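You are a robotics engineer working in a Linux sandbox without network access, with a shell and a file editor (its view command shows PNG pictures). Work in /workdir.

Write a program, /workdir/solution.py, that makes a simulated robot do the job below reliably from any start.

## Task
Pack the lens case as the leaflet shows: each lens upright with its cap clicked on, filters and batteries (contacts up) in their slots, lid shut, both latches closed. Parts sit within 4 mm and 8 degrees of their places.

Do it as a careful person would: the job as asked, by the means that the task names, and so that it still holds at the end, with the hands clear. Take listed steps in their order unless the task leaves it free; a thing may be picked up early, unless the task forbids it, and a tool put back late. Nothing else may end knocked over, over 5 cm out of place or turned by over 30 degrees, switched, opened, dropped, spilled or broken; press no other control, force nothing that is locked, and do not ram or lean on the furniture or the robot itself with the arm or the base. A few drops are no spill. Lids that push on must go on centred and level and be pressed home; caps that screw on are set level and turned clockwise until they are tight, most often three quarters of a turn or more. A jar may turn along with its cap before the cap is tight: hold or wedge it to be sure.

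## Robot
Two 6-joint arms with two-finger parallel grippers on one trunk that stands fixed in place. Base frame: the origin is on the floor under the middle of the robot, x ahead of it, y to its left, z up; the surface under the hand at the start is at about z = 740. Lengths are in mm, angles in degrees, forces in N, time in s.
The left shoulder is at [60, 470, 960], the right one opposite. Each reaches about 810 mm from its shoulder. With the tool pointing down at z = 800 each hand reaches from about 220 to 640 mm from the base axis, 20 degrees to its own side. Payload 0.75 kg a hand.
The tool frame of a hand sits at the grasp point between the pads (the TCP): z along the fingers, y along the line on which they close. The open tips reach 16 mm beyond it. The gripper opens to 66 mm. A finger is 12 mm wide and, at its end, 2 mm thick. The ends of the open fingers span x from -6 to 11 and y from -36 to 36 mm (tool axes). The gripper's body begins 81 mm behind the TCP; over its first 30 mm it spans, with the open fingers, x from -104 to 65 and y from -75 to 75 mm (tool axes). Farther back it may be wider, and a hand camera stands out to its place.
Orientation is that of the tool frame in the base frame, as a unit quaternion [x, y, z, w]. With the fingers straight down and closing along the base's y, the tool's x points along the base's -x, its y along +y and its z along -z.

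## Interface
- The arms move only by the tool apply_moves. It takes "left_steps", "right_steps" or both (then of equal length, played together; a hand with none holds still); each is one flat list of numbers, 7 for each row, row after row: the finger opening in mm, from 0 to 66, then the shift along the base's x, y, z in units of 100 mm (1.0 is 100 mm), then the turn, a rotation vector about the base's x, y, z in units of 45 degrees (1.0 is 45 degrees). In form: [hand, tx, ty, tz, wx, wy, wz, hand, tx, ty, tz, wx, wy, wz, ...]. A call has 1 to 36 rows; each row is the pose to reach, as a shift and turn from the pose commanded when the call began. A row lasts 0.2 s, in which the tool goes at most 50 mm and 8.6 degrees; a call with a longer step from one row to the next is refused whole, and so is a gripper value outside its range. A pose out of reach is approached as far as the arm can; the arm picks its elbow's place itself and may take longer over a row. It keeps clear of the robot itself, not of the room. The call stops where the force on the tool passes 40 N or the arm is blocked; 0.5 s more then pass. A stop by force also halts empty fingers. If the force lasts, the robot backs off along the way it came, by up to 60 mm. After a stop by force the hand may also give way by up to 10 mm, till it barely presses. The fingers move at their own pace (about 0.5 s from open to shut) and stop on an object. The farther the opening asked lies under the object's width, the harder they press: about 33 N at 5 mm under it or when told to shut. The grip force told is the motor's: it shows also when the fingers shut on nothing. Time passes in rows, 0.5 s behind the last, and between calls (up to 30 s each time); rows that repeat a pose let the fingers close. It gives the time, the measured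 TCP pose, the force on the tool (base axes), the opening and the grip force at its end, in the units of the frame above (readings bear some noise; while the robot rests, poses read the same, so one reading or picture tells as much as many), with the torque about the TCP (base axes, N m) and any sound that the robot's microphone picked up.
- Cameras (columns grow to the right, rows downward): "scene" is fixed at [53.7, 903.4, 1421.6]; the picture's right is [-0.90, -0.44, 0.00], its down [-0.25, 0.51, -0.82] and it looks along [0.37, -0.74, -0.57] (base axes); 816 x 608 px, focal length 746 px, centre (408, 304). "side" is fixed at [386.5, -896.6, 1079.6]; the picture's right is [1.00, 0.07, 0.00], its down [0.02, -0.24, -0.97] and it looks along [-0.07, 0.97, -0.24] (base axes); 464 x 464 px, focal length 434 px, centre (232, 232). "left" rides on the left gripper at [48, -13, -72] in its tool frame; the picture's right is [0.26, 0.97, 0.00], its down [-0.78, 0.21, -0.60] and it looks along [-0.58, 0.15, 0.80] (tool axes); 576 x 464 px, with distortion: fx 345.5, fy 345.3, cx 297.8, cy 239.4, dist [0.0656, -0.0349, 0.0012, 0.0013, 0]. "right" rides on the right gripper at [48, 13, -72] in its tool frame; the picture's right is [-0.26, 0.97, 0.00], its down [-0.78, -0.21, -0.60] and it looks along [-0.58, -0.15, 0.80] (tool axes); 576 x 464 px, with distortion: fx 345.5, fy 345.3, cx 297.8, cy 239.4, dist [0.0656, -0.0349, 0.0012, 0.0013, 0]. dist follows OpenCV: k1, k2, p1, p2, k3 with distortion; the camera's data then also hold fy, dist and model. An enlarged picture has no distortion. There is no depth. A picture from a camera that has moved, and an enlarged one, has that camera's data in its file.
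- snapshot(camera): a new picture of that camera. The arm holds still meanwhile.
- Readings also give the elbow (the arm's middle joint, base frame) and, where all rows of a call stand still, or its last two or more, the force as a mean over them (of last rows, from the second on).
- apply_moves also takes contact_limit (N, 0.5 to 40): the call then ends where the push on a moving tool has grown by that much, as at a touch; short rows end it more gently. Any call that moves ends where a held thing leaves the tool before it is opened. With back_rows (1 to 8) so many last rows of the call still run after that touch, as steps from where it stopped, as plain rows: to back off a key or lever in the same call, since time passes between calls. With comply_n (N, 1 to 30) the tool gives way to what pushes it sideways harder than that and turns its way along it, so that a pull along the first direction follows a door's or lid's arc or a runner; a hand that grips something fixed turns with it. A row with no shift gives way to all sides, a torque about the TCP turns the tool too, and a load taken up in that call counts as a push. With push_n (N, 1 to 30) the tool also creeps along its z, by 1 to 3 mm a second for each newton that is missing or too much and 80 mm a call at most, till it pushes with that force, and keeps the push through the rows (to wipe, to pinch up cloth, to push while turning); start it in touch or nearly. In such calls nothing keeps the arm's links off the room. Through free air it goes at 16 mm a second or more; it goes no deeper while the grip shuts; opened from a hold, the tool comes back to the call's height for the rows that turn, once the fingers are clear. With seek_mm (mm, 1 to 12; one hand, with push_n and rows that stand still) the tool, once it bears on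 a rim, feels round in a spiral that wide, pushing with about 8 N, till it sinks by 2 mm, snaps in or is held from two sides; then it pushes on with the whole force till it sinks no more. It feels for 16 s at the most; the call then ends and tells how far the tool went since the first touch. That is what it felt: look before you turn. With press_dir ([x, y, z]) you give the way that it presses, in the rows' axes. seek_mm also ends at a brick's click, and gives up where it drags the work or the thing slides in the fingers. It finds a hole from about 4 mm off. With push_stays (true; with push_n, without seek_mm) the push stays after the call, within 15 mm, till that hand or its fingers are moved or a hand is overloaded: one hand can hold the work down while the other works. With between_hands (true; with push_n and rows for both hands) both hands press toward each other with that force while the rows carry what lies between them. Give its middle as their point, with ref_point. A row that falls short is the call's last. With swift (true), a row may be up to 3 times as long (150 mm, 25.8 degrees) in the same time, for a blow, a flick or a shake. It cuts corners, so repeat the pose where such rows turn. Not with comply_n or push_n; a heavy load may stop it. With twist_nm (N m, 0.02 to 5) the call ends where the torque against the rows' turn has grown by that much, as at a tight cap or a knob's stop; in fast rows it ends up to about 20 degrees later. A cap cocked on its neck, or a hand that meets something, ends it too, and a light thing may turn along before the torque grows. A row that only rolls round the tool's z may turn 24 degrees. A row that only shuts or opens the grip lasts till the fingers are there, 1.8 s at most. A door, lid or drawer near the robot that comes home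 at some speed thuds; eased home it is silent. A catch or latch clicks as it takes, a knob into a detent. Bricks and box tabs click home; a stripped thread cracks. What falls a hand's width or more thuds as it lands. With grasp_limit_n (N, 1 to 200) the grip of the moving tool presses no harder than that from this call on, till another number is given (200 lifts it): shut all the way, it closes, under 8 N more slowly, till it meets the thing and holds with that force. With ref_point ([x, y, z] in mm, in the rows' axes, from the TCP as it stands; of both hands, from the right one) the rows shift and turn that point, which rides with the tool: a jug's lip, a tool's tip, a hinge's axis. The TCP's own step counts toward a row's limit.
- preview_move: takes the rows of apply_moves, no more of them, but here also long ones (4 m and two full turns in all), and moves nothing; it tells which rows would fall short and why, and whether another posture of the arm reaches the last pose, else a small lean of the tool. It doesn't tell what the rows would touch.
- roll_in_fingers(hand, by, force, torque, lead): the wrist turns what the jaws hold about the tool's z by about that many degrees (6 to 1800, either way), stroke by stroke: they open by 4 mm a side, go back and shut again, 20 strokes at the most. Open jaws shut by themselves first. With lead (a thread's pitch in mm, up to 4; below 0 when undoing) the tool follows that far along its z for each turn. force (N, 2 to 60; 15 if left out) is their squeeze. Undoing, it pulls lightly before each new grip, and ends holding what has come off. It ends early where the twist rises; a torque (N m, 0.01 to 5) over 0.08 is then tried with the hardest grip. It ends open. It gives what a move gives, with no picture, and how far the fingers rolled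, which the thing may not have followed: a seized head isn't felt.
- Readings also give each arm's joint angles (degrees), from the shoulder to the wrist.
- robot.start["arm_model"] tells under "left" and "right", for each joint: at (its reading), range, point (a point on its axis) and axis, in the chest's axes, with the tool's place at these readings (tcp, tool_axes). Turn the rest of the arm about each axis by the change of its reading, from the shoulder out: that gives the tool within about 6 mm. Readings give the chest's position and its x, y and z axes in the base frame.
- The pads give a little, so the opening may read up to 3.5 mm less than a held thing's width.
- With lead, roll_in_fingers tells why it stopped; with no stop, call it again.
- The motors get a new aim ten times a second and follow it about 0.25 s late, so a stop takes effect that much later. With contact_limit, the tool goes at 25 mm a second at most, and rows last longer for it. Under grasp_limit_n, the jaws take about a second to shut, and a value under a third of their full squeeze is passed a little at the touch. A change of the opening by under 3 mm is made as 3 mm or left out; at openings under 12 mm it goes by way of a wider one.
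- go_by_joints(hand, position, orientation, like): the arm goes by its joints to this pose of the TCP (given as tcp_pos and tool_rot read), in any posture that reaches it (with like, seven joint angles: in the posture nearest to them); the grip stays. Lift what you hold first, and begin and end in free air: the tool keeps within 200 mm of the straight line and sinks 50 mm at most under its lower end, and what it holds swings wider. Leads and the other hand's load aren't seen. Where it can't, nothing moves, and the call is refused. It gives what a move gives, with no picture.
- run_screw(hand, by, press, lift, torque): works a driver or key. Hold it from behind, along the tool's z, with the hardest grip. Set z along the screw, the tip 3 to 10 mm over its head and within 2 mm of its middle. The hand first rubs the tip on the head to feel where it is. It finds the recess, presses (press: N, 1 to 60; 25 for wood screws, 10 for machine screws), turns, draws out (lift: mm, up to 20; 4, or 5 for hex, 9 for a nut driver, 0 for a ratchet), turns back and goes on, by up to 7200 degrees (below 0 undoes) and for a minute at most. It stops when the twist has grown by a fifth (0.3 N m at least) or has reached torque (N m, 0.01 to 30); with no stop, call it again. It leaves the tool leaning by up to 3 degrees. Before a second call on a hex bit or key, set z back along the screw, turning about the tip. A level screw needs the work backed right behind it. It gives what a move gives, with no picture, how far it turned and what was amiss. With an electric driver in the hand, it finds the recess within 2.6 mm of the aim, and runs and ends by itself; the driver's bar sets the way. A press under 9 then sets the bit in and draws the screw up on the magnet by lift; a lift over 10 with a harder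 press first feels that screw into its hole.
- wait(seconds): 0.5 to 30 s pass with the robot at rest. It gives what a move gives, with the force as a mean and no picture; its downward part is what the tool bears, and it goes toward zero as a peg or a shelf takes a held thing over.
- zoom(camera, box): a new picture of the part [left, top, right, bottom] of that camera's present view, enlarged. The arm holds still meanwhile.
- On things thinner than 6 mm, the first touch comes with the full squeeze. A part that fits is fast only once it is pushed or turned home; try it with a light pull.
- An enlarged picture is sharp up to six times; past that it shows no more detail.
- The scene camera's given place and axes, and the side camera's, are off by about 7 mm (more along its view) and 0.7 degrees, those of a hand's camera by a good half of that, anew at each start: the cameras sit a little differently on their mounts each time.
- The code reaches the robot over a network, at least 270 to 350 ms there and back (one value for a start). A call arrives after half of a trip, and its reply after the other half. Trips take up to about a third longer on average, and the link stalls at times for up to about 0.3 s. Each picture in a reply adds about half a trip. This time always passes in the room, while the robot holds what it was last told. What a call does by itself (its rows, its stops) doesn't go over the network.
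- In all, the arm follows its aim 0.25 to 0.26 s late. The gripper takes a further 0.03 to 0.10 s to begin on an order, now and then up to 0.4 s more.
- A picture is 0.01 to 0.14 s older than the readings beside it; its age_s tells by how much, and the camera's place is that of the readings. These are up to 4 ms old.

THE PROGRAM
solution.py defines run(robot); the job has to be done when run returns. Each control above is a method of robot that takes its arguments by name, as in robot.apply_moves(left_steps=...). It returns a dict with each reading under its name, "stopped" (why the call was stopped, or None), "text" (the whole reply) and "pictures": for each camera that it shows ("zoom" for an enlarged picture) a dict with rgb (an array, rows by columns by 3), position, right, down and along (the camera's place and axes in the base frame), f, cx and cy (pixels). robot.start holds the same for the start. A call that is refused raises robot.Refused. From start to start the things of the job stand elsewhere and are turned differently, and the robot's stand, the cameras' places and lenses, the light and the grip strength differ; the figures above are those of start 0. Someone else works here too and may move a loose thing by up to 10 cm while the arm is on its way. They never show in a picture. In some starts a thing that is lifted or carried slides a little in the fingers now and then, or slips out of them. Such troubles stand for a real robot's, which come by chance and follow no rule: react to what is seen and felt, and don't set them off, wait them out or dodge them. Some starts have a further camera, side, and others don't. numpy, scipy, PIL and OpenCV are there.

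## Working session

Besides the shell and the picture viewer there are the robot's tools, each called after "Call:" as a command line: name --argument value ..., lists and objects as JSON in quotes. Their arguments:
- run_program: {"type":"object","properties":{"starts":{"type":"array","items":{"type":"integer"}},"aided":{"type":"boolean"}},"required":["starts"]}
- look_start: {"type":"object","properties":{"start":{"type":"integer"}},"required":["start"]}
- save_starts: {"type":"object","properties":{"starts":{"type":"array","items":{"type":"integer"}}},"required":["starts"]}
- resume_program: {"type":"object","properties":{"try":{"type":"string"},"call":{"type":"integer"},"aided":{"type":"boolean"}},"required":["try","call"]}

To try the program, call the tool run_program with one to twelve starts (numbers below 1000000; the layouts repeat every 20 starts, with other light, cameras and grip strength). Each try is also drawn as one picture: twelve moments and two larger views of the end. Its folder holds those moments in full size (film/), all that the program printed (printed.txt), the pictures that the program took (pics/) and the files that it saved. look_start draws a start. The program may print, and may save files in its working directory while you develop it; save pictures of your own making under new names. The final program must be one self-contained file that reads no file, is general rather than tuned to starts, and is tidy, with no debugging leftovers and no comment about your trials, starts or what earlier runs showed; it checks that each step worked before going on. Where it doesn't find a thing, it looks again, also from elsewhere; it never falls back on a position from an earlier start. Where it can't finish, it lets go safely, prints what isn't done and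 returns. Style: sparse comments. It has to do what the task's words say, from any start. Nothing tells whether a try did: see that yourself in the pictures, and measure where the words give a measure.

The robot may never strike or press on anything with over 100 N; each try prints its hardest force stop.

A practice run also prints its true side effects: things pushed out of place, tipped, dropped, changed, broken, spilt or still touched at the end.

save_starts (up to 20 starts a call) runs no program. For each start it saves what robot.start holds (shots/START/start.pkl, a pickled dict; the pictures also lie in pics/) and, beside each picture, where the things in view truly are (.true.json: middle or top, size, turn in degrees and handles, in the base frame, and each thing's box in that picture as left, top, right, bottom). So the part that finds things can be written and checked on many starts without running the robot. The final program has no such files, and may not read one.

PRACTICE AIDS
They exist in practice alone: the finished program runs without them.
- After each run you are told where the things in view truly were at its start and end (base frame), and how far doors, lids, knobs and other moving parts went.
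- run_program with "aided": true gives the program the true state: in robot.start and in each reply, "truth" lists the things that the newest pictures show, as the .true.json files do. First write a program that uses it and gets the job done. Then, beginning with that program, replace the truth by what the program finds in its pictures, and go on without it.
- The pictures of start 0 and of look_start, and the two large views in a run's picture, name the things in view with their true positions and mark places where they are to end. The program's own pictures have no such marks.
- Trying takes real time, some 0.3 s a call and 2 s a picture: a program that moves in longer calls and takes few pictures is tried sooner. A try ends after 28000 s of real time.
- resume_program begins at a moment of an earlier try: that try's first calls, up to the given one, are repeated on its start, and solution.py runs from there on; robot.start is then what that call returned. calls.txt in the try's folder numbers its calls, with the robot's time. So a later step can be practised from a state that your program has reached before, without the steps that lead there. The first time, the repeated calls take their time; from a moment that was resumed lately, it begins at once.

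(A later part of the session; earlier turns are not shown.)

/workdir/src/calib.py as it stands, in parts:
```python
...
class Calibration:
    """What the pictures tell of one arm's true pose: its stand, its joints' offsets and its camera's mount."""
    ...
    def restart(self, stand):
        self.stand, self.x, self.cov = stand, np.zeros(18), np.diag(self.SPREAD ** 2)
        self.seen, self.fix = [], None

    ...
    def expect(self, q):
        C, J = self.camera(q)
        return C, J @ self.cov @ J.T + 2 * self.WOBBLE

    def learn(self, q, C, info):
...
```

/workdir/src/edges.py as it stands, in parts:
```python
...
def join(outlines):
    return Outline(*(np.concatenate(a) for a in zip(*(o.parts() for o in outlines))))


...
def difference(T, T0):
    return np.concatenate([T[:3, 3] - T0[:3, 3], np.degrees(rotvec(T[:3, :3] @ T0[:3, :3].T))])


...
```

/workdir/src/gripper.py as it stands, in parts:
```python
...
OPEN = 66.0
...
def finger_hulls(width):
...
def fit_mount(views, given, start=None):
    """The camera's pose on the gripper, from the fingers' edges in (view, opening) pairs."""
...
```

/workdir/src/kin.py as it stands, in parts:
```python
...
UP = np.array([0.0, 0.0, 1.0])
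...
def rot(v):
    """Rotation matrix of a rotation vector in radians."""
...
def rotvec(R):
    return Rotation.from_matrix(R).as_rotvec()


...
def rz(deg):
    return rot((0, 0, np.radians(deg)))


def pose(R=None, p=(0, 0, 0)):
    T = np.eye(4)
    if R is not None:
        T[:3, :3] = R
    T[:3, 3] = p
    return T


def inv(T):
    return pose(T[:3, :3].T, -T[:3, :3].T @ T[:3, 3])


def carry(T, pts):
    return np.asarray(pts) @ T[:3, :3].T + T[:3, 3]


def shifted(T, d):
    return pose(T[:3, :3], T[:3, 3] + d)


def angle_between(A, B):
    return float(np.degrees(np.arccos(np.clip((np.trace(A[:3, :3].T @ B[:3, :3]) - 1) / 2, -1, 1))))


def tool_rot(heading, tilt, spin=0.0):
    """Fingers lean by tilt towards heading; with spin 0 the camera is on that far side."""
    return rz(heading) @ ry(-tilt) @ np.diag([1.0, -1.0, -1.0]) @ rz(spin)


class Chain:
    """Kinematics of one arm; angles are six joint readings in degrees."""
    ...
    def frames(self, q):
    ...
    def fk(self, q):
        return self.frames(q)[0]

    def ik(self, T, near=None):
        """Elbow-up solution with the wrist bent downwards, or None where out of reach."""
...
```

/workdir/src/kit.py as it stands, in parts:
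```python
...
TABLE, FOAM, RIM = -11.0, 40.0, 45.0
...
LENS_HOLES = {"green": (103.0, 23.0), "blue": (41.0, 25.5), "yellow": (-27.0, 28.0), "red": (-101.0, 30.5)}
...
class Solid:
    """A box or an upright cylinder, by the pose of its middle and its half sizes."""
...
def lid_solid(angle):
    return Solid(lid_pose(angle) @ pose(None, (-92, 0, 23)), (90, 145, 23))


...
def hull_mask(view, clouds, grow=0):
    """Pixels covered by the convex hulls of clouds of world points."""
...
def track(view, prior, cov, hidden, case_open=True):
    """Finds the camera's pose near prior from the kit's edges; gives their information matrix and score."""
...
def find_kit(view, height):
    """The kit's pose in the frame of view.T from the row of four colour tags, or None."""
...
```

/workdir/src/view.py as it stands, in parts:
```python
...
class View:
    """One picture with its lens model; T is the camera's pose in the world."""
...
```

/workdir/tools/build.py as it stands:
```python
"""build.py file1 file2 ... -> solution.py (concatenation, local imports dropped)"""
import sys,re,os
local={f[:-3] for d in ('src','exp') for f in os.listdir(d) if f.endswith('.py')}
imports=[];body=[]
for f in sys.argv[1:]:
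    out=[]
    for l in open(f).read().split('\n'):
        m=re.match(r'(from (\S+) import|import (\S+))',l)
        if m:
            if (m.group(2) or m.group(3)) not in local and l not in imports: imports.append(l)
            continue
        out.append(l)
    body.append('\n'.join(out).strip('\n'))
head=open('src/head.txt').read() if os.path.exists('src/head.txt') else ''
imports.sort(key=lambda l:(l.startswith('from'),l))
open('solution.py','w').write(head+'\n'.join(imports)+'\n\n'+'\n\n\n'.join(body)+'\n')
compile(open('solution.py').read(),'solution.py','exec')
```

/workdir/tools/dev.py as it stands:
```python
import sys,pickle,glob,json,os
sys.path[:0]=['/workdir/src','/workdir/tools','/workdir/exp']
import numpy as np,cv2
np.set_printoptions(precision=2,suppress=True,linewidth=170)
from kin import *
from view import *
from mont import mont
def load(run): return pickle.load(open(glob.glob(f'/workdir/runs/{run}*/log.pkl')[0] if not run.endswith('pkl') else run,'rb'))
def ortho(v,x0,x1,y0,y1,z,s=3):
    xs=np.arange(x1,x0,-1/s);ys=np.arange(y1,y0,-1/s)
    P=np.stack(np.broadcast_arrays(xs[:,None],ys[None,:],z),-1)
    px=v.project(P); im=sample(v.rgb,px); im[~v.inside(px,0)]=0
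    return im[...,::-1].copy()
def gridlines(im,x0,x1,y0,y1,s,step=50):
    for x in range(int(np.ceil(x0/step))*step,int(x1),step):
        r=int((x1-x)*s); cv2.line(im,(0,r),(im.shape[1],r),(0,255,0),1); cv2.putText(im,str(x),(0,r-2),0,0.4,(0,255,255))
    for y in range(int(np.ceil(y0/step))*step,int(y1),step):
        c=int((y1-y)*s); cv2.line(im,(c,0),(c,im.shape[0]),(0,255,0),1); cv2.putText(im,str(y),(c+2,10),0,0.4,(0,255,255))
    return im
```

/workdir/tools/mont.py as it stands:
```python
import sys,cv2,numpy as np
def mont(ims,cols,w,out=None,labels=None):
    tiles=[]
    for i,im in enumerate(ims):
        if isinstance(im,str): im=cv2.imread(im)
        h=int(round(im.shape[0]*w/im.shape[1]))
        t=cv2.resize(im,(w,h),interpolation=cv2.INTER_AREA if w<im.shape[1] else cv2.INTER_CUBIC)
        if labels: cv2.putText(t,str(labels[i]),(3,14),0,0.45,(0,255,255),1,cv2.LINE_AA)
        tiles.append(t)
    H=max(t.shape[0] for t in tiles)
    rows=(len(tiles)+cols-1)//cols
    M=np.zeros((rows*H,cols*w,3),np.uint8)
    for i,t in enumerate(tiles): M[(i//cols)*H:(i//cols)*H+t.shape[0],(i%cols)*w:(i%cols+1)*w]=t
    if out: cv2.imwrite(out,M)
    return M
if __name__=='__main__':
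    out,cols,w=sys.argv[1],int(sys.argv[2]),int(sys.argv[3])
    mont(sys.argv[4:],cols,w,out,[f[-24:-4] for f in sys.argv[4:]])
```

```bash
cd /workdir; cat > src/hand.py <<'E'
import numpy as np
from calib import *


def blend(A, B, s):
    return pose(rot(s * rotvec(B[:3, :3] @ A[:3, :3].T)) @ A[:3, :3], A[:3, 3] + s * (B[:3, 3] - A[:3, 3]))


def apart(A, B):
    """Distance between two poses in mm, a degree counting as five."""
    return max(float(np.linalg.norm(A[:3, 3] - B[:3, 3])), 5 * angle_between(A, B))


class OutOfReach(Exception):
    pass


class Hand:
    """One arm. Its aims allow for the sag and drag of its soft joints; poses are true ones in the kit's frame."""
    SAG = np.array([0, 0.137, 0.175, 1.0, 0.4, 0])
    DRAG = np.array([0.18, 0.6, 0.45, 0.22, 0.05, 0.22])
    GIVE = np.degrees(1 / np.array([43, 265, 227, 10.4, 37, 10.4]))
    HOOK = np.array([0.6, 0, 0, -1.0, 0, 1.2])

    def __init__(self, robot, side):
        start = robot.start
        self.robot, self.side = robot, side
        self.chain = Chain(start["arm_model"][side], np.array(start["chest position"]))
        model = start["arm_model"][side]
        view = View(start["pictures"][side])
        self.given = inv(self.chain.fk(np.array(model["at"])[Chain.ORDER])) @ view.read
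        self.calib = Calibration(self.chain, fit_mount([(view, start[side + "_grip_width"])], self.given)[0])
        self.grip, self.load, self.bias = OPEN, 0.0, np.zeros(6)
        self.take(start)
        self.lose_aim()

    def take(self, reply):
        def get(name):
            return np.array(reply[f"{self.side}_{name}"])
        q = get("joint angles")[Chain.ORDER]
        T, axes, points = self.chain.frames(q)
        J = np.vstack([np.radians(np.cross(axes, T[:3, 3] - points)).T, axes.T, 1.3 * np.eye(6)])
        miss = difference(pose(Rotation.from_quat(get("tool_rot")).as_matrix(), get("tcp_pos")), T)
        self.q = q + np.linalg.lstsq(J, np.r_[miss, np.zeros(6)], rcond=None)[0]
        self.width, self.squeeze, self.force = float(get("grip_width")), float(get("gripper_force")), get("force")
        self.reply = reply

    @property
    def T(self):
        return self.calib.tool(self.q)

    def lose_aim(self):
        self.aim, self.synced = self.chain.fk(self.q - self.sag(self.q)), False

    def torques(self, q, point, force):
        _, axes, points = self.chain.frames(q)
        return np.sum(axes * np.cross((point - points) / 1000, force), 1)

    def sag(self, q):
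        T, axes, points = self.chain.frames(q)
        shoulder, elbow, wrist = points[1:4]
        masses = np.array([(shoulder + elbow) / 2, (elbow + wrist) / 2, wrist + T[:3, :3] @ (-10, 0, 70), T[:3, 3]])
        torques = np.einsum("jc,mjc->mj", axes, np.cross((masses[:, None] - points) / 1000, -9.81 * UP))
        own = 0.8 * torques[0] * (np.arange(6) < 2) + 0.85 * torques[1] * (np.arange(6) < 3) + 0.95 * torques[2]
        return self.SAG * own + self.GIVE * self.load * torques[3] - self.bias

    def joints(self, T, near=None):
        q = self.calib.joints(T, self.q if near is None else near)
        if q is None:
            raise OutOfReach
        return q

    def line(self, poses, q=None):
        """Joint readings along straight lines through the poses."""
        path = [self.q if q is None else q]
        A = self.calib.tool(path[0])
        for B in poses:
            n = int(apart(A, B) / 10) + 1
            for k in range(1, n + 1):
                path.append(self.joints(blend(A, B, k / n), path[-1]))
            A = B
        return np.array(path)

    def timed(self, path, speed, fine):
        """The readings wanted at each row, and the way that each joint runs there."""
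        poses = [self.chain.fk(q) for q in path]
        s = np.cumsum([0] + [apart(a, b) + 1e-6 for a, b in zip(poses, poses[1:])])
        left, marks = 0.0, [s[-1]]
        while True:
            braked = min(0.16 + 1.1 * left ** 0.5, 9 + 0.4 * (left - 40)) if fine else 3 + 0.7 * left
            if fine:
                braked = max(min(0.16 + 1.1 * left ** 0.5, 5.5), 5.5 + 0.5 * (left - 25))
            left += min(speed, braked, 5 + 0.45 * (s[-1] - left))
            if left >= s[-1] - 0.5:
                break
            marks.insert(0, s[-1] - left)
        at = np.array([0.0] + marks)
        qs = np.stack([np.interp(at, s, path[:, j]) for j in range(6)], 1)
        return qs[1:], np.tanh(np.diff(qs, axis=0) / np.maximum(np.diff(at), 1e-3)[:, None] / 0.012)

    def send(self, aims, **options):
        """Plays joint aims as rows; tells whether they ran to their end."""
        poses, last = [], self.aim
        for T in map(self.chain.fk, aims):
            n = int(apart(last, T) / 42) + 1
            poses += [blend(last, T, k / n) for k in range(1, n + 1)]
            last = T
        cut = (len(poses) - 1) % 36 + 1
        while poses:
            rows = []
            for T in poses[:cut]:
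                d = difference(T, self.aim)
                rows += [self.grip, *(d[:3] / 100), *(d[3:] / 45)]
            self.take(self.robot.apply_moves(**{self.side + "_steps": [float(v) for v in rows]}, **options))
            self.aim, poses, cut = poses[cut - 1], poses[cut:], 36
            if self.reply["stopped"]:
                self.lose_aim()
                return False
        return True

    def follow(self, path, speed=35, fine=False, **options):
        qs, ways = self.timed(path, speed, fine)
        self.goal = qs[-1]
        return self.send([q - self.sag(q) + self.DRAG * way for q, way in zip(qs, ways)], **options)

    def move(self, *poses, **options):
        return self.follow(self.line(poses), **options)

    def descent(self, T, height, along=UP, near=None):
        """A path down to T on which the joints that would stand still come in early, always from one side."""
        path = self.line([T], self.joints(shifted(T, height * along), near))
        s = np.linspace(0, 1, 17)
        path = np.stack([np.interp(s, np.linspace(0, 1, len(path)), path[:, j]) for j in range(6)], 1)
        return path + np.outer(np.maximum(0, 1 - s / 0.75) ** 1.5, self.HOOK)

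    def adapt(self, gain=0.8):
        self.bias = np.clip(self.bias + gain * (self.goal - self.q), -1.5, 1.5)

    def settle(self, T, tolerance, tries=5, height=22, along=UP):
        """Small corrections stick in the joints, so each one is a hop and a new, smooth approach."""
        for _ in range(tries):
            path = self.descent(T, height, along)
            self.follow(np.vstack([self.line([self.calib.tool(path[0])]), path[1:]]), 14, True)
            miss = self.T[:3, 3] - T[:3, 3]
            deep = miss @ along
            if np.linalg.norm(miss - deep * along) < tolerance and abs(deep) < 1 + tolerance:
                return True
            self.adapt()
        return False

    def jump(self, q):
        T, like = self.chain.fk(q - self.sag(q)), np.zeros(7)
        like[Chain.ORDER] = q
        self.take(self.robot.go_by_joints(hand=self.side, position=T[:3, 3].tolist(), like=like.tolist(),
                                          orientation=Rotation.from_matrix(T[:3, :3]).as_quat().tolist()))
        self.aim, self.synced = T, True

    def fingers(self, grip, **options):
        self.grip = grip
        self.take(self.robot.apply_moves(**{self.side + "_steps": [float(grip)] + [0.0] * 6}, **options))

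    def picture(self):
        view = View(self.robot.snapshot(camera=self.side)["pictures"][self.side])
        self.q = self.chain.ik(view.read @ inv(self.given), self.q)
        view.q, view.width = self.q, self.width
        view.T = self.T @ self.calib.mount
        return view
E
cat > exp/lab.py <<'E'
import pickle,time
import numpy as np
from hand import *
LOG=[]
def dump(): pickle.dump(LOG,open('log.pkl','wb'))
class Spy:
    def __init__(s,r): s.r=r;s.start=r.start;s.Refused=r.Refused;s.truth={};s.n=0;s.see(r.start)
    def see(s,r):
        if r.get('truth'): s.truth=r['truth']
    def __getattr__(s,k):
        def f(**kw):
            r=getattr(s.r,k)(**kw);s.see(r);s.n+=1
            LOG.append(dict(kind=k,n=s.n,kw=kw,r=r))
            extra=[l for l in r.get('text','').split('\n') if l and not l.startswith(('left_','right_','chest','time_s','truth'))]
            if r.get('stopped') or (extra and k not in('snapshot','zoom')): print('   !!',s.n,k,r.get('stopped'),' | '.join(extra)[:300])
            return r
        return f
def note(**kw): LOG.append(dict(kind='note',**kw))
def P(x,y,z,h,t,s=0): return pose(tool_rot(h,t,s),(x,y,z))
def f1(a): return np.round(np.asarray(a,float),1).tolist()
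def look(h,clouds=(),case_open=True,lid=100):
    v=h.picture()
    C,cov=h.calib.expect(v.q);v.T=C
    tool=C@inv(h.calib.mount)
    hidden=hull_mask(v,[carry(tool,c) for c in finger_hulls(v.width)]+[lid_solid(lid).points()]+list(clouds),4)
    info,score=track(v,C,cov,hidden,case_open)
    d=difference(v.T,C)
    if score>40: h.calib.learn(v.q,v.T,info)
    note(what='view',side=h.side,n=h.robot.n,T=v.T,mount=h.calib.mount,width=v.width,score=score,d=d)
    return v
def setup(h,other_done=False):
    s=1 if h.side=='left' else -1
    h.jump(h.chain.ik(P(380,20+s*30,960,-25*s,25)))
    v=h.picture();K=find_kit(v,751)
    h.calib.restart(inv(K))
    look(h)
    h.move(P(-20,-s*40,170,-70*s,30));look(h)
    h.move(P(-10,s*220,170,0,15));look(h)
    return K
def truth_parts(robot,origin):
    out={}
    for t in robot.truth:
        if 'size' in t:
            n=t['name']
            if n in out: n+='2'
            out[n]=Solid(pose(rz(t['yaw']),np.array(t['centre'])-origin),np.array(t['size'])/2,'lens' in n and 'case' not in n)
    return out
ORIGIN=np.array([405,20,751.])
E
cat > exp/e5.py <<'E'
from lab import *
def run(robot):
    robot=Spy(robot)
    try:
        parts=truth_parts(robot,ORIGIN)
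        L=Hand(robot,'left');R=Hand(robot,'right')
        R.jump(R.chain.ik(P(330,-420,1050,0,10)))
        setup(L)
        for name,col in (('long lens','red'),('portrait lens','yellow'),('wide lens','green')):
            p=parts[name];c=p.T[:3,3];hh=2*p.half[2]
            G=P(c[0],c[1],hh-8,-45,25)
            L.fingers(66)
            L.move(shifted(G,(0,0,130-G[2,3])),shifted(G,(0,0,35)),fine=True);L.adapt(1);look(L)
            print(name,'hover',L.settle(shifted(G,(0,0,27)),1.0),f1(L.T[:3,3]-G[:3,3]),L.bias.round(2))
            look(L)
            L.move(G,speed=8,fine=True);print(' at grasp',f1(L.T[:3,3]-G[:3,3]),f1(L.force))
            L.fingers(0,grasp_limit_n=20);print(' shut',L.width,L.squeeze,f1(L.T[:3,3]-G[:3,3]),f1(L.force))
            look(L);held=inv(L.T)@p.T
            up=shifted(G,(0,0,85));L.move(up,fine=True);print(' lifted',f1(L.T[:3,3]-up[:3,3]),(L.q-L.goal).round(2),L.width,f1(L.force))
            y,r=LENS_HOLES[col]
            H=P(28,y,FOAM+hh-8+4,-50,25)
            L.move(shifted(H,(0,0,40)),fine=True);L.adapt(1)
            v=look(L,[Solid(L.T@held,p.half,True).points()])
            for k in range(3):
                ok=L.settle(H,0.7,1);print(' hover',ok,f1(L.T[:3,3]-H[:3,3]),L.bias.round(2))
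                if ok: break
            v=look(L,[Solid(L.T@held,p.half,True).points()])
            print(' truth',[(t['centre'],t['tilt']) for t in robot.truth if t['name']==name],f1((L.T@held)[:3,3]+ORIGIN))
            L.move(shifted(H,(0,0,-12)),speed=3);print(' down 12',f1(L.T[:3,3]-H[:3,3]),f1(L.force))
            if L.T[2,3]-H[2,3]>-9:
                L.take(robot.apply_moves(left_steps=[0.]*7*3,push_n=6,seek_mm=5,press_dir=[0,0,-1]));print(' seek',f1(L.T[:3,3]-H[:3,3]),f1(L.force));L.lose_aim()
            look(L,[Solid(L.T@held,p.half,True).points()])
            if L.T[2,3]-H[2,3]<-9:
                for d in (-25,-34,-42):
                    if H[2,3]+d<FOAM+18: break
                    T=L.T;T[2,3]=H[2,3]+d
                    L.move(T,speed=5);print(' down',d,f1(L.T[:3,3]-H[:3,3]),f1(L.force))
            L.fingers(min(66,2*r+5));look(L)
            print(' truth',[(t['centre'],t['tilt']) for t in robot.truth if t['name'] in (name,'lens case')])
            L.move(shifted(L.T,(0,0,70)));L.jump(L.q);look(L)
    finally: dump()
E
cat > tools/b.sh <<'E'
#!/bin/bash
# b.sh expfile... : build the base modules + given files
cd /workdir; python3 tools/build.py src/kin.py src/view.py src/edges.py src/kit.py src/gripper.py src/calib.py src/hand.py "$@"
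E
chmod +x tools/b.sh; tools/b.sh exp/lab.py exp/e5.py
```

```text
(no output)
```

Call:
run_program --starts '[0]' --aided true

```text
start 0: the program crashed; ended at 101 s after 50 calls; force stops 0; side effects: none; picture: runs/008_start0/film.png
truly, at the start (base frame, mm): wide lens middle [431.0, 207.0, 776.0], turned 0.0 degrees; normal lens middle [518.0, 407.0, 779.0], turned 146.0 degrees; portrait lens middle [525.0, 245.0, 782.0], turned -90.0 degrees; long lens middle [284.0, 255.0, 785.0], turned -52.0 degrees; amber filter middle [330.0, -245.0, 778.0], turned -90.0 degrees; daylight filter middle [330.0, -295.0, 778.0], turned -90.0 degrees; dense filter middle [330.0, -195.0, 778.0], turned -90.0 degrees; camera battery middle [379.0, 277.0, 779.0], turned 100.0 degrees; camera battery middle [393.0, 346.0, 779.0], turned 111.0 degrees; wide lens cap middle [341.0, -344.0, 756.0], turned 3.0 degrees; normal lens cap middle [580.0, -304.0, 753.0], turned -13.0 degrees; portrait lens cap middle [477.0, -200.0, 756.0], turned -156.0 degrees; long lens cap middle [430.0, -300.0, 756.0], turned -90.0 degrees; left case latch middle [287.0, 105.0, 780.0], turned to 75.0 degrees (shut 0.0, open 75.0); lens case lid middle [552.0, 20.0, 882.0], turned to 100.0 degrees (shut 0.0, open 100.0); lens case middle [399.0, 20.0, 773.0], turned -90.0 degrees
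truly, at the end (base frame, mm): wide lens middle [431.0, 207.0, 776.0], turned 0.0 degrees; normal lens middle [518.0, 407.0, 779.0], turned 146.0 degrees; portrait lens middle [525.0, 245.0, 782.0], turned -90.0 degrees; long lens middle [309.0, 293.0, 785.0], turned -14.0 degrees; amber filter middle [330.0, -245.0, 778.0], turned -90.0 degrees; daylight filter middle [330.0, -295.0, 778.0], turned -90.0 degrees; dense filter middle [330.0, -195.0, 778.0], turned -90.0 degrees; camera battery middle [379.0, 277.0, 779.0], turned 100.0 degrees; camera battery middle [393.0, 346.0, 779.0], turned 111.0 degrees; wide lens cap middle [341.0, -344.0, 756.0], turned 3.0 degrees; normal lens cap middle [580.0, -304.0, 753.0], turned -13.0 degrees; portrait lens cap middle [477.0, -200.0, 756.0], turned -156.0 degrees; long lens cap middle [430.0, -300.0, 756.0], turned -90.0 degrees; lens case middle [399.0, 20.0, 773.0], turned -90.0 degrees; work board middle [425.0, 20.0, 752.0], turned -90.0 degrees; right case latch middle [287.0, -65.0, 780.0], turned to 75.0 degrees (shut 0.0, open 75.0)
truly, parts that move: left case latch turns from 0 (shut) to 75 (open) degrees: 75 at the start, 75 to 75 on the way, 75 at the end; lens case lid turns from 0 (shut) to 100 (open) degrees: 100 at the start, 100 to 100 on the way, 100 at the end; right case latch turns from 0 (shut) to 75 (open) degrees: 75 at the start, 75 to 75 on the way, 75 at the end
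 left joints allow a turn about the tool's z of: [0.0, -340.0]
   !! 43 apply_moves None left hand out of reach, approached as far as the arm can: row 1 (row 1: the arm is stretched; short by 41.0 mm and 2.0 degrees) | left joints allow a turn about the tool's z of: [0.0, -340.0]
   !! 44 apply_moves None left hand out of reach, approached as far as the arm can: row 1 (row 1: the arm is stretched; short by 37.0 mm and 2.0 degrees) | left joints allow a turn about the tool's z of: [0.0, -340.0]
   !! 45 apply_moves None left hand out of reach, approached as far as the arm can: row 1 (row 1: the arm is stretched; short by 37.0 mm and 2.0 degrees) | left joints allow a turn about the tool's z of: [0.0, -340.0]
   !! 46 apply_moves None left hand out of reach, approached as far as the arm can: row 1 (row 1: the arm is stretched; short by 38.0 mm and 2.0 degrees) | left joints allow a turn about the tool's z of: [0.0, -340.0]
   !! 47 apply_moves None left hand out of reach, approached as far as the arm can: row 1 (row 1: the arm is stretched; short by 40.0 mm and 2.0 degrees) | left joints allow a turn about the tool's z of: [0.0, -340.0]
   !! 48 apply_moves None left hand out of reach, approached as far as the arm can: row 1 (row 1: the arm is stretched; short by 38.0 mm and 2.0 degrees) | left joints allow a turn about the tool's z of: [0.0, -340.0]
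   !! 49 apply_moves None left hand out of reach, approached as far as the arm can: row 1 (row 1: the arm is stretched; short by 41.0 mm and 2.0 degrees) | left joints allow a turn about the tool's z of: [0.0, -340.0]
portrait lens hover False [-124.1, -294.9, 80.6] [-1.5 -1.5  1.5  1.5 -1.5 -1.5]
Traceback (most recent call last):
  File "solution.py", line 820, in run
    look(L)
    ~~~~^^^
  File "solution.py", line 778, in look
    v=h.picture()
  File "solution.py", line 756, in picture
    view.T = self.T @ self.calib.mount
             ^^^^^^
  File "solution.py", line 640, in T
    return self.calib.tool(self.q)
           ~~~~~~~~~~~~~~~^^^^^^^^
  File "solution.py", line 586, in tool
    T = self.base() @ self.chain.fk(q + self.x[6:12]) @ self.seat() @ inv(self.mount)
                                    ~~^~~~~~~~~~~~~~
TypeError: unsupported operand type(s) for +: 'NoneType' and 'float'
```

```bash
cd /workdir; cut -c1-220 runs/008_start0/printed.txt | head -40; python3 - <<'E'
exec(open('tools/dev.py').read())
L=load('008')
for e in L:
    if e['kind']=='note': print('   view',e['n'],round(e['score']),e['d'])
    elif 'left_joint angles' in e['r'] and e['n']<24: print(e['n'],e['kind'],len(e['kw'].get('left_steps',[]))//7,e['r']['left_joint angles'],e['r']['left_tcp_pos'])
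E
```

```text
   !! 5 apply_moves None left hand out of reach, approached as far as the arm can: row 6 (row 6: joint 6 at its end (1 is at the shoulder); short by 8.0 mm and 5.0 degrees) | left joints allow a turn about the tool's z o
   !! 7 apply_moves None left joints allow a turn about the tool's z of: [50.0, -290.0]
   !! 9 apply_moves None left joints allow a turn about the tool's z of: [50.0, -290.0]
   !! 10 apply_moves None left joints allow a turn about the tool's z of: [30.0, -320.0]
   !! 12 apply_moves None left joints allow a turn about the tool's z of: [30.0, -320.0]
   !! 13 apply_moves None left joints allow a turn about the tool's z of: [30.0, -320.0]
   !! 14 apply_moves None left joints allow a turn about the tool's z of: [30.0, -320.0]
   !! 15 apply_moves None left joints allow a turn about the tool's z of: [30.0, -320.0]
   !! 16 apply_moves None left joints allow a turn about the tool's z of: [30.0, -320.0]
long lens hover False [5.1, 20.7, 37.5] [-1.5   1.5  -1.39  1.5  -1.5  -1.5 ]
   !! 18 apply_moves None left joints allow a turn about the tool's z of: [50.0, -300.0]
 at grasp [13.1, 13.8, 20.4] [-5.7, 4.0, 17.7]
   !! 19 apply_moves None left joints allow a turn about the tool's z of: [50.0, -300.0]
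 shut 2.7 19.8 [15.1, 14.4, 20.7] [-2.7, 4.3, 18.9]
   !! 21 apply_moves stopped in row 5 (left hand): the held thing left the tool; the commanded pose is now the measured one left joints allow a turn about the tool's z of: [40.0, -310.0] | stopped in row 5 (left hand): t
 lifted [17.4, 25.9, -17.6] [  1.24   3.13   1.23 -26.05  -0.96  48.36] 0.0 [-0.3, 1.7, 1.8]
   !! 22 apply_moves None left joints allow a turn about the tool's z of: [0.0, -340.0]
   !! 24 apply_moves None left joints allow a turn about the tool's z of: [0.0, -340.0]
 hover False [-7.4, 10.0, -8.7] [-1.13  1.5  -1.5   1.5   1.5  -0.59]
   !! 25 apply_moves None left joints allow a turn about the tool's z of: [0.0, -340.0]
 hover False [-7.1, 8.9, -8.7] [-1.16  1.5  -1.5   1.36  1.44 -0.5 ]
   !! 26 apply_moves None left joints allow a turn about the tool's z of: [0.0, -340.0]
 hover False [-6.5, 11.3, -12.8] [-1.12  1.5  -1.5   1.44  1.5  -0.43]
 truth [([309.0, 293.0, 785.0], 0)] [406.0, -74.5, 795.8]
   !! 28 apply_moves None left joints allow a turn about the tool's z of: [0.0, -340.0]
 down 12 [-8.0, 11.4, -20.3] [-7.6, 11.8, 0.1]
   !! 30 apply_moves None left joints allow a turn about the tool's z of: [0.0, -340.0]
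 down -25 [-14.7, 22.1, -38.4] [3.7, -6.0, 0.9]
   !! 31 apply_moves None left joints allow a turn about the tool's z of: [0.0, -340.0]
 down -34 [-20.0, 30.5, -44.4] [6.1, -9.3, -3.4]
   !! 32 apply_moves None left joints allow a turn about the tool's z of: [0.0, -340.0]
 down -42 [-24.9, 36.9, -47.8] [6.8, -11.3, -1.9]
   !! 33 apply_moves None left joints allow a turn about the tool's z of: [0.0, -340.0]
 truth [([309.0, 293.0, 785.0], 0), ([399.0, 20.0, 773.0], 0)]
   !! 35 apply_moves None left joints allow a turn about the tool's z of: [0.0, -340.0]
   !! 38 apply_moves None left joints allow a turn about the tool's z of: [0.0, -340.0]
   !! 39 apply_moves None left hand out of reach, approached as far as the arm can: row 4 (row 4: joint 6 at its end (1 is at the shoulder); short by 25.0 mm and 1.0 degrees) | left joints allow a turn about the tool's z
   !! 41 apply_moves None left hand out of reach, approached as far as the arm can: row 3 (row 3: the arm is stretched; short by 16.0 mm and 1.0 degrees) | left joints allow a turn about the tool's z of: [0.0, -340.0]
   !! 42 apply_moves None left hand out of reach, approached as far as the arm can: row 1 (row 1: the arm is stretched; short by 39.0 mm and 2.0 degrees) | left joints allow a turn about the tool's z of: [0.0, -340.0]
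   !! 43 apply_moves None left hand out of reach, approached as far as the arm can: row 1 (row 1: the arm is stretched; short by 41.0 mm and 2.0 degrees) | left joints allow a turn about the tool's z of: [0.0, -340.0]
1 go_by_joints 0 [54.4, 28.7, 0.0, 58.2, 0.1, 94.5, 54.1] [345.3, 70.5, 1011.1]
2 go_by_joints 0 [57.4, 22.0, 0.0, 83.0, -16.1, 54.9, -139.9] [382.5, 49.4, 956.7]
   view 4 392 [-7.3   1.75 -3.07 -0.32 -1.67 -0.11]
5 apply_moves 11 [54.8, 26.9, 0.0, 80.3, -1.0, 45.2, -175.0] [389.3, 7.4, 934.7]
   view 6 356 [ 1.57  1.28  1.67 -0.39 -0.9   0.35]
7 apply_moves 15 [38.2, 8.7, 0.0, 105.2, -15.2, 64.2, -116.9] [393.8, 266.7, 932.6]
   view 8 245 [-2.1   0.38 -0.92 -0.36  0.2   0.03]
9 apply_moves 1 [38.2, 8.6, 0.0, 105.2, -15.1, 64.2, -116.9] [393.7, 267.1, 932.6]
10 apply_moves 25 [44.9, -6.9, 0.0, 145.1, -18.5, 23.1, -145.5] [282.6, 282.8, 854.8]
   view 11 91 [ 0.37  0.63 -0.22 -0.06  0.04 -0.01]
12 apply_moves 18 [43.4, -3.8, 0.0, 144.5, -21.1, 19.4, -142.6] [295.0, 280.4, 846.1]
13 apply_moves 19 [43.4, -3.8, 0.0, 144.6, -22.1, 19.4, -141.6] [295.5, 281.7, 846.0]
14 apply_moves 19 [43.4, -3.8, 0.0, 144.3, -21.5, 19.4, -142.3] [296.7, 280.0, 847.0]
15 apply_moves 19 [43.6, -4.1, 0.0, 144.5, -21.2, 19.6, -142.6] [294.6, 280.1, 847.6]
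16 apply_moves 19 [43.5, -3.9, 0.0, 144.5, -21.7, 19.4, -142.0] [295.0, 280.6, 846.4]
   view 17 97 [-0.09  0.28 -0.06 -0.06  0.06  0.01]
18 apply_moves 20 [43.1, 0.9, 0.0, 144.8, -33.1, 12.8, -129.3] [304.7, 274.2, 829.4]
19 apply_moves 1 [42.9, 1.0, 0.0, 144.7, -35.1, 12.7, -128.5] [306.9, 274.9, 829.8]
   view 20 101 [-0.26  0.06 -0.08 -0.06  0.07  0.02]
21 apply_moves 17 [43.2, -8.1, 0.0, 141.4, -22.7, 27.3, -134.2] [307.7, 286.0, 876.6]
22 apply_moves 25 [55.6, 55.2, 0.0, 36.8, -2.4, 64.6, -171.1] [438.7, -70.1, 888.6]
   view 23 146 [ 0.08  0.4  -0.16  0.05  0.06 -0.02]
   view 27 138 [ 0.01  0.12 -0.02  0.    0.06 -0.05]
   view 29 136 [ 0.15  0.22  0.18  0.03  0.04 -0.02]
   view 34 126 [ 0.26  0.53  0.29 -0.03 -0.09  0.  ]
   view 37 263 [-0.26  0.11  0.24 -0.01 -0.04 -0.04]
   view 40 270 [-0.27 -0.42 -0.11  0.04  0.12  0.03]
```

View /workdir/runs/008_start0/film.png

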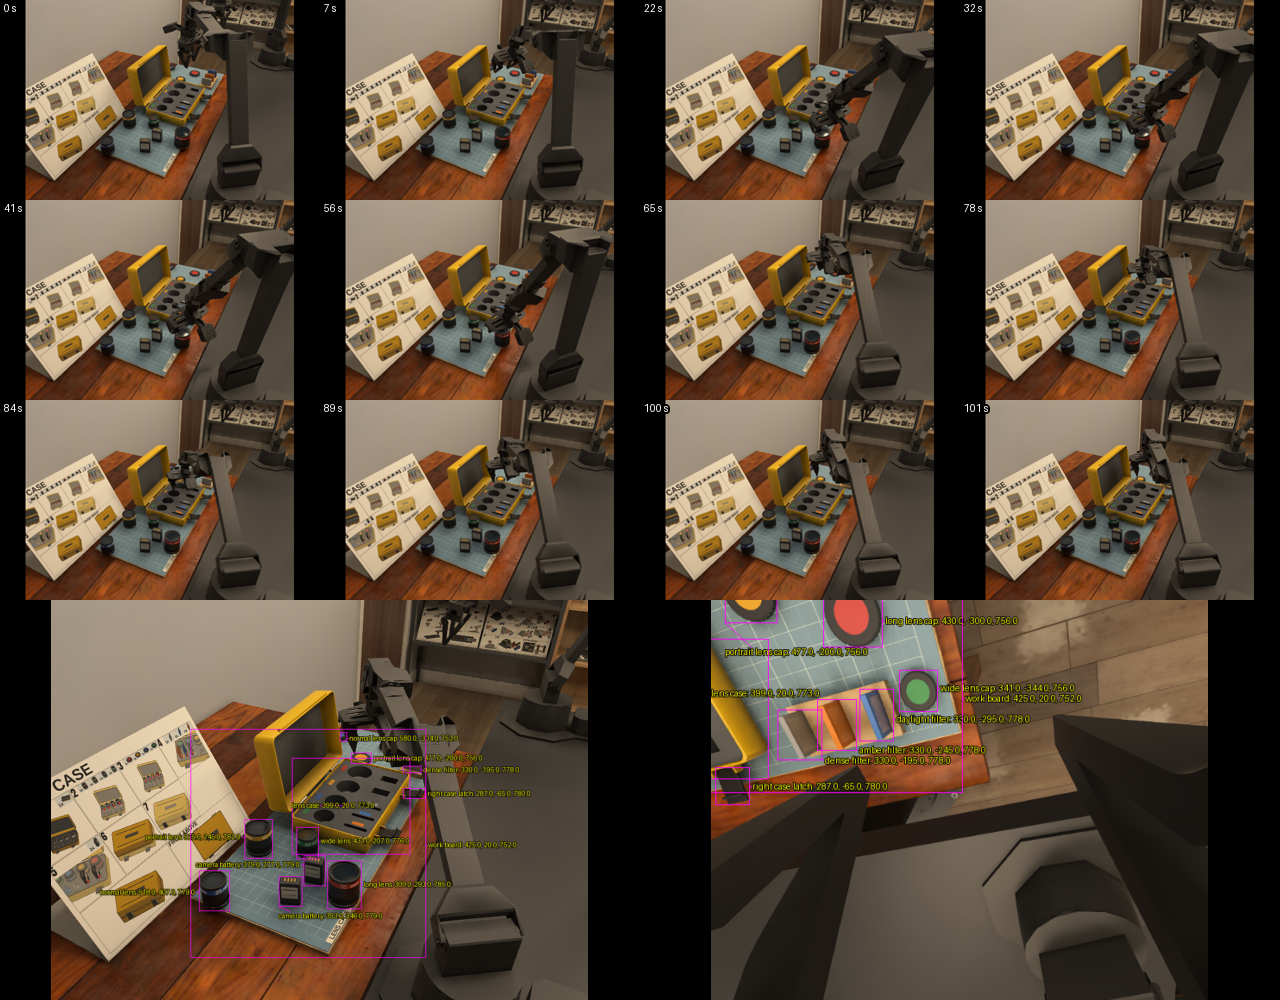

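```bash
cd /workdir
python3 - <<'E'
exec(open('tools/dev.py').read())
from hand import *
st=pickle.load(open('shots/0/start.pkl','rb'))
print(st['arm_model']['left']['range'],st['arm_model']['right']['range'])
L=load('008')
for e in L:
    if e['kind']=='note' and e['n'] in(17,20):
        T=e['T']@inv(e['mount']);B=carry(T,BODY);i=np.argsort(B[:,2])[:3];print(T[:3,3],B[i],BODY[i]); 
        m=B[:,0]<-240; print(B[m][np.argsort(B[m][:,2])[:2]])
E
python3 tools/mont.py tmp/m.png 3 640 shots/{1,7,16,5,8,6}/pics/000_scene.png
```

```text
[[-175.0, 175.0], [-104.0, 70.0], [0.0, 0.0], [2.0, 178.0], [-175.0, 175.0], [-105.0, 126.0], [-175.0, 175.0]] [[-175.0, 175.0], [-104.0, 70.0], [0.0, 0.0], [2.0, 178.0], [-175.0, 175.0], [-105.0, 126.0], [-175.0, 175.0]]
[-114.72  256.08   97.53] [[-266.63  311.29  132.7 ]
 [-255.74  331.55  132.9 ]
 [-244.85  351.81  133.1 ]] [[-132.   23.  -97.]
 [-132.    0.  -97.]
 [-132.  -23.  -97.]]
[[-266.63  311.29  132.7 ]
 [-255.74  331.55  132.9 ]]
[-105.04  249.82   80.71] [[-236.54  345.85  109.82]
 [-247.33  325.54  109.93]
 [-258.12  305.22  110.05]] [[-132.  -23.  -97.]
 [-132.    0.  -97.]
 [-132.   23.  -97.]]
[[-247.33  325.54  109.93]
 [-258.12  305.22  110.05]]
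```

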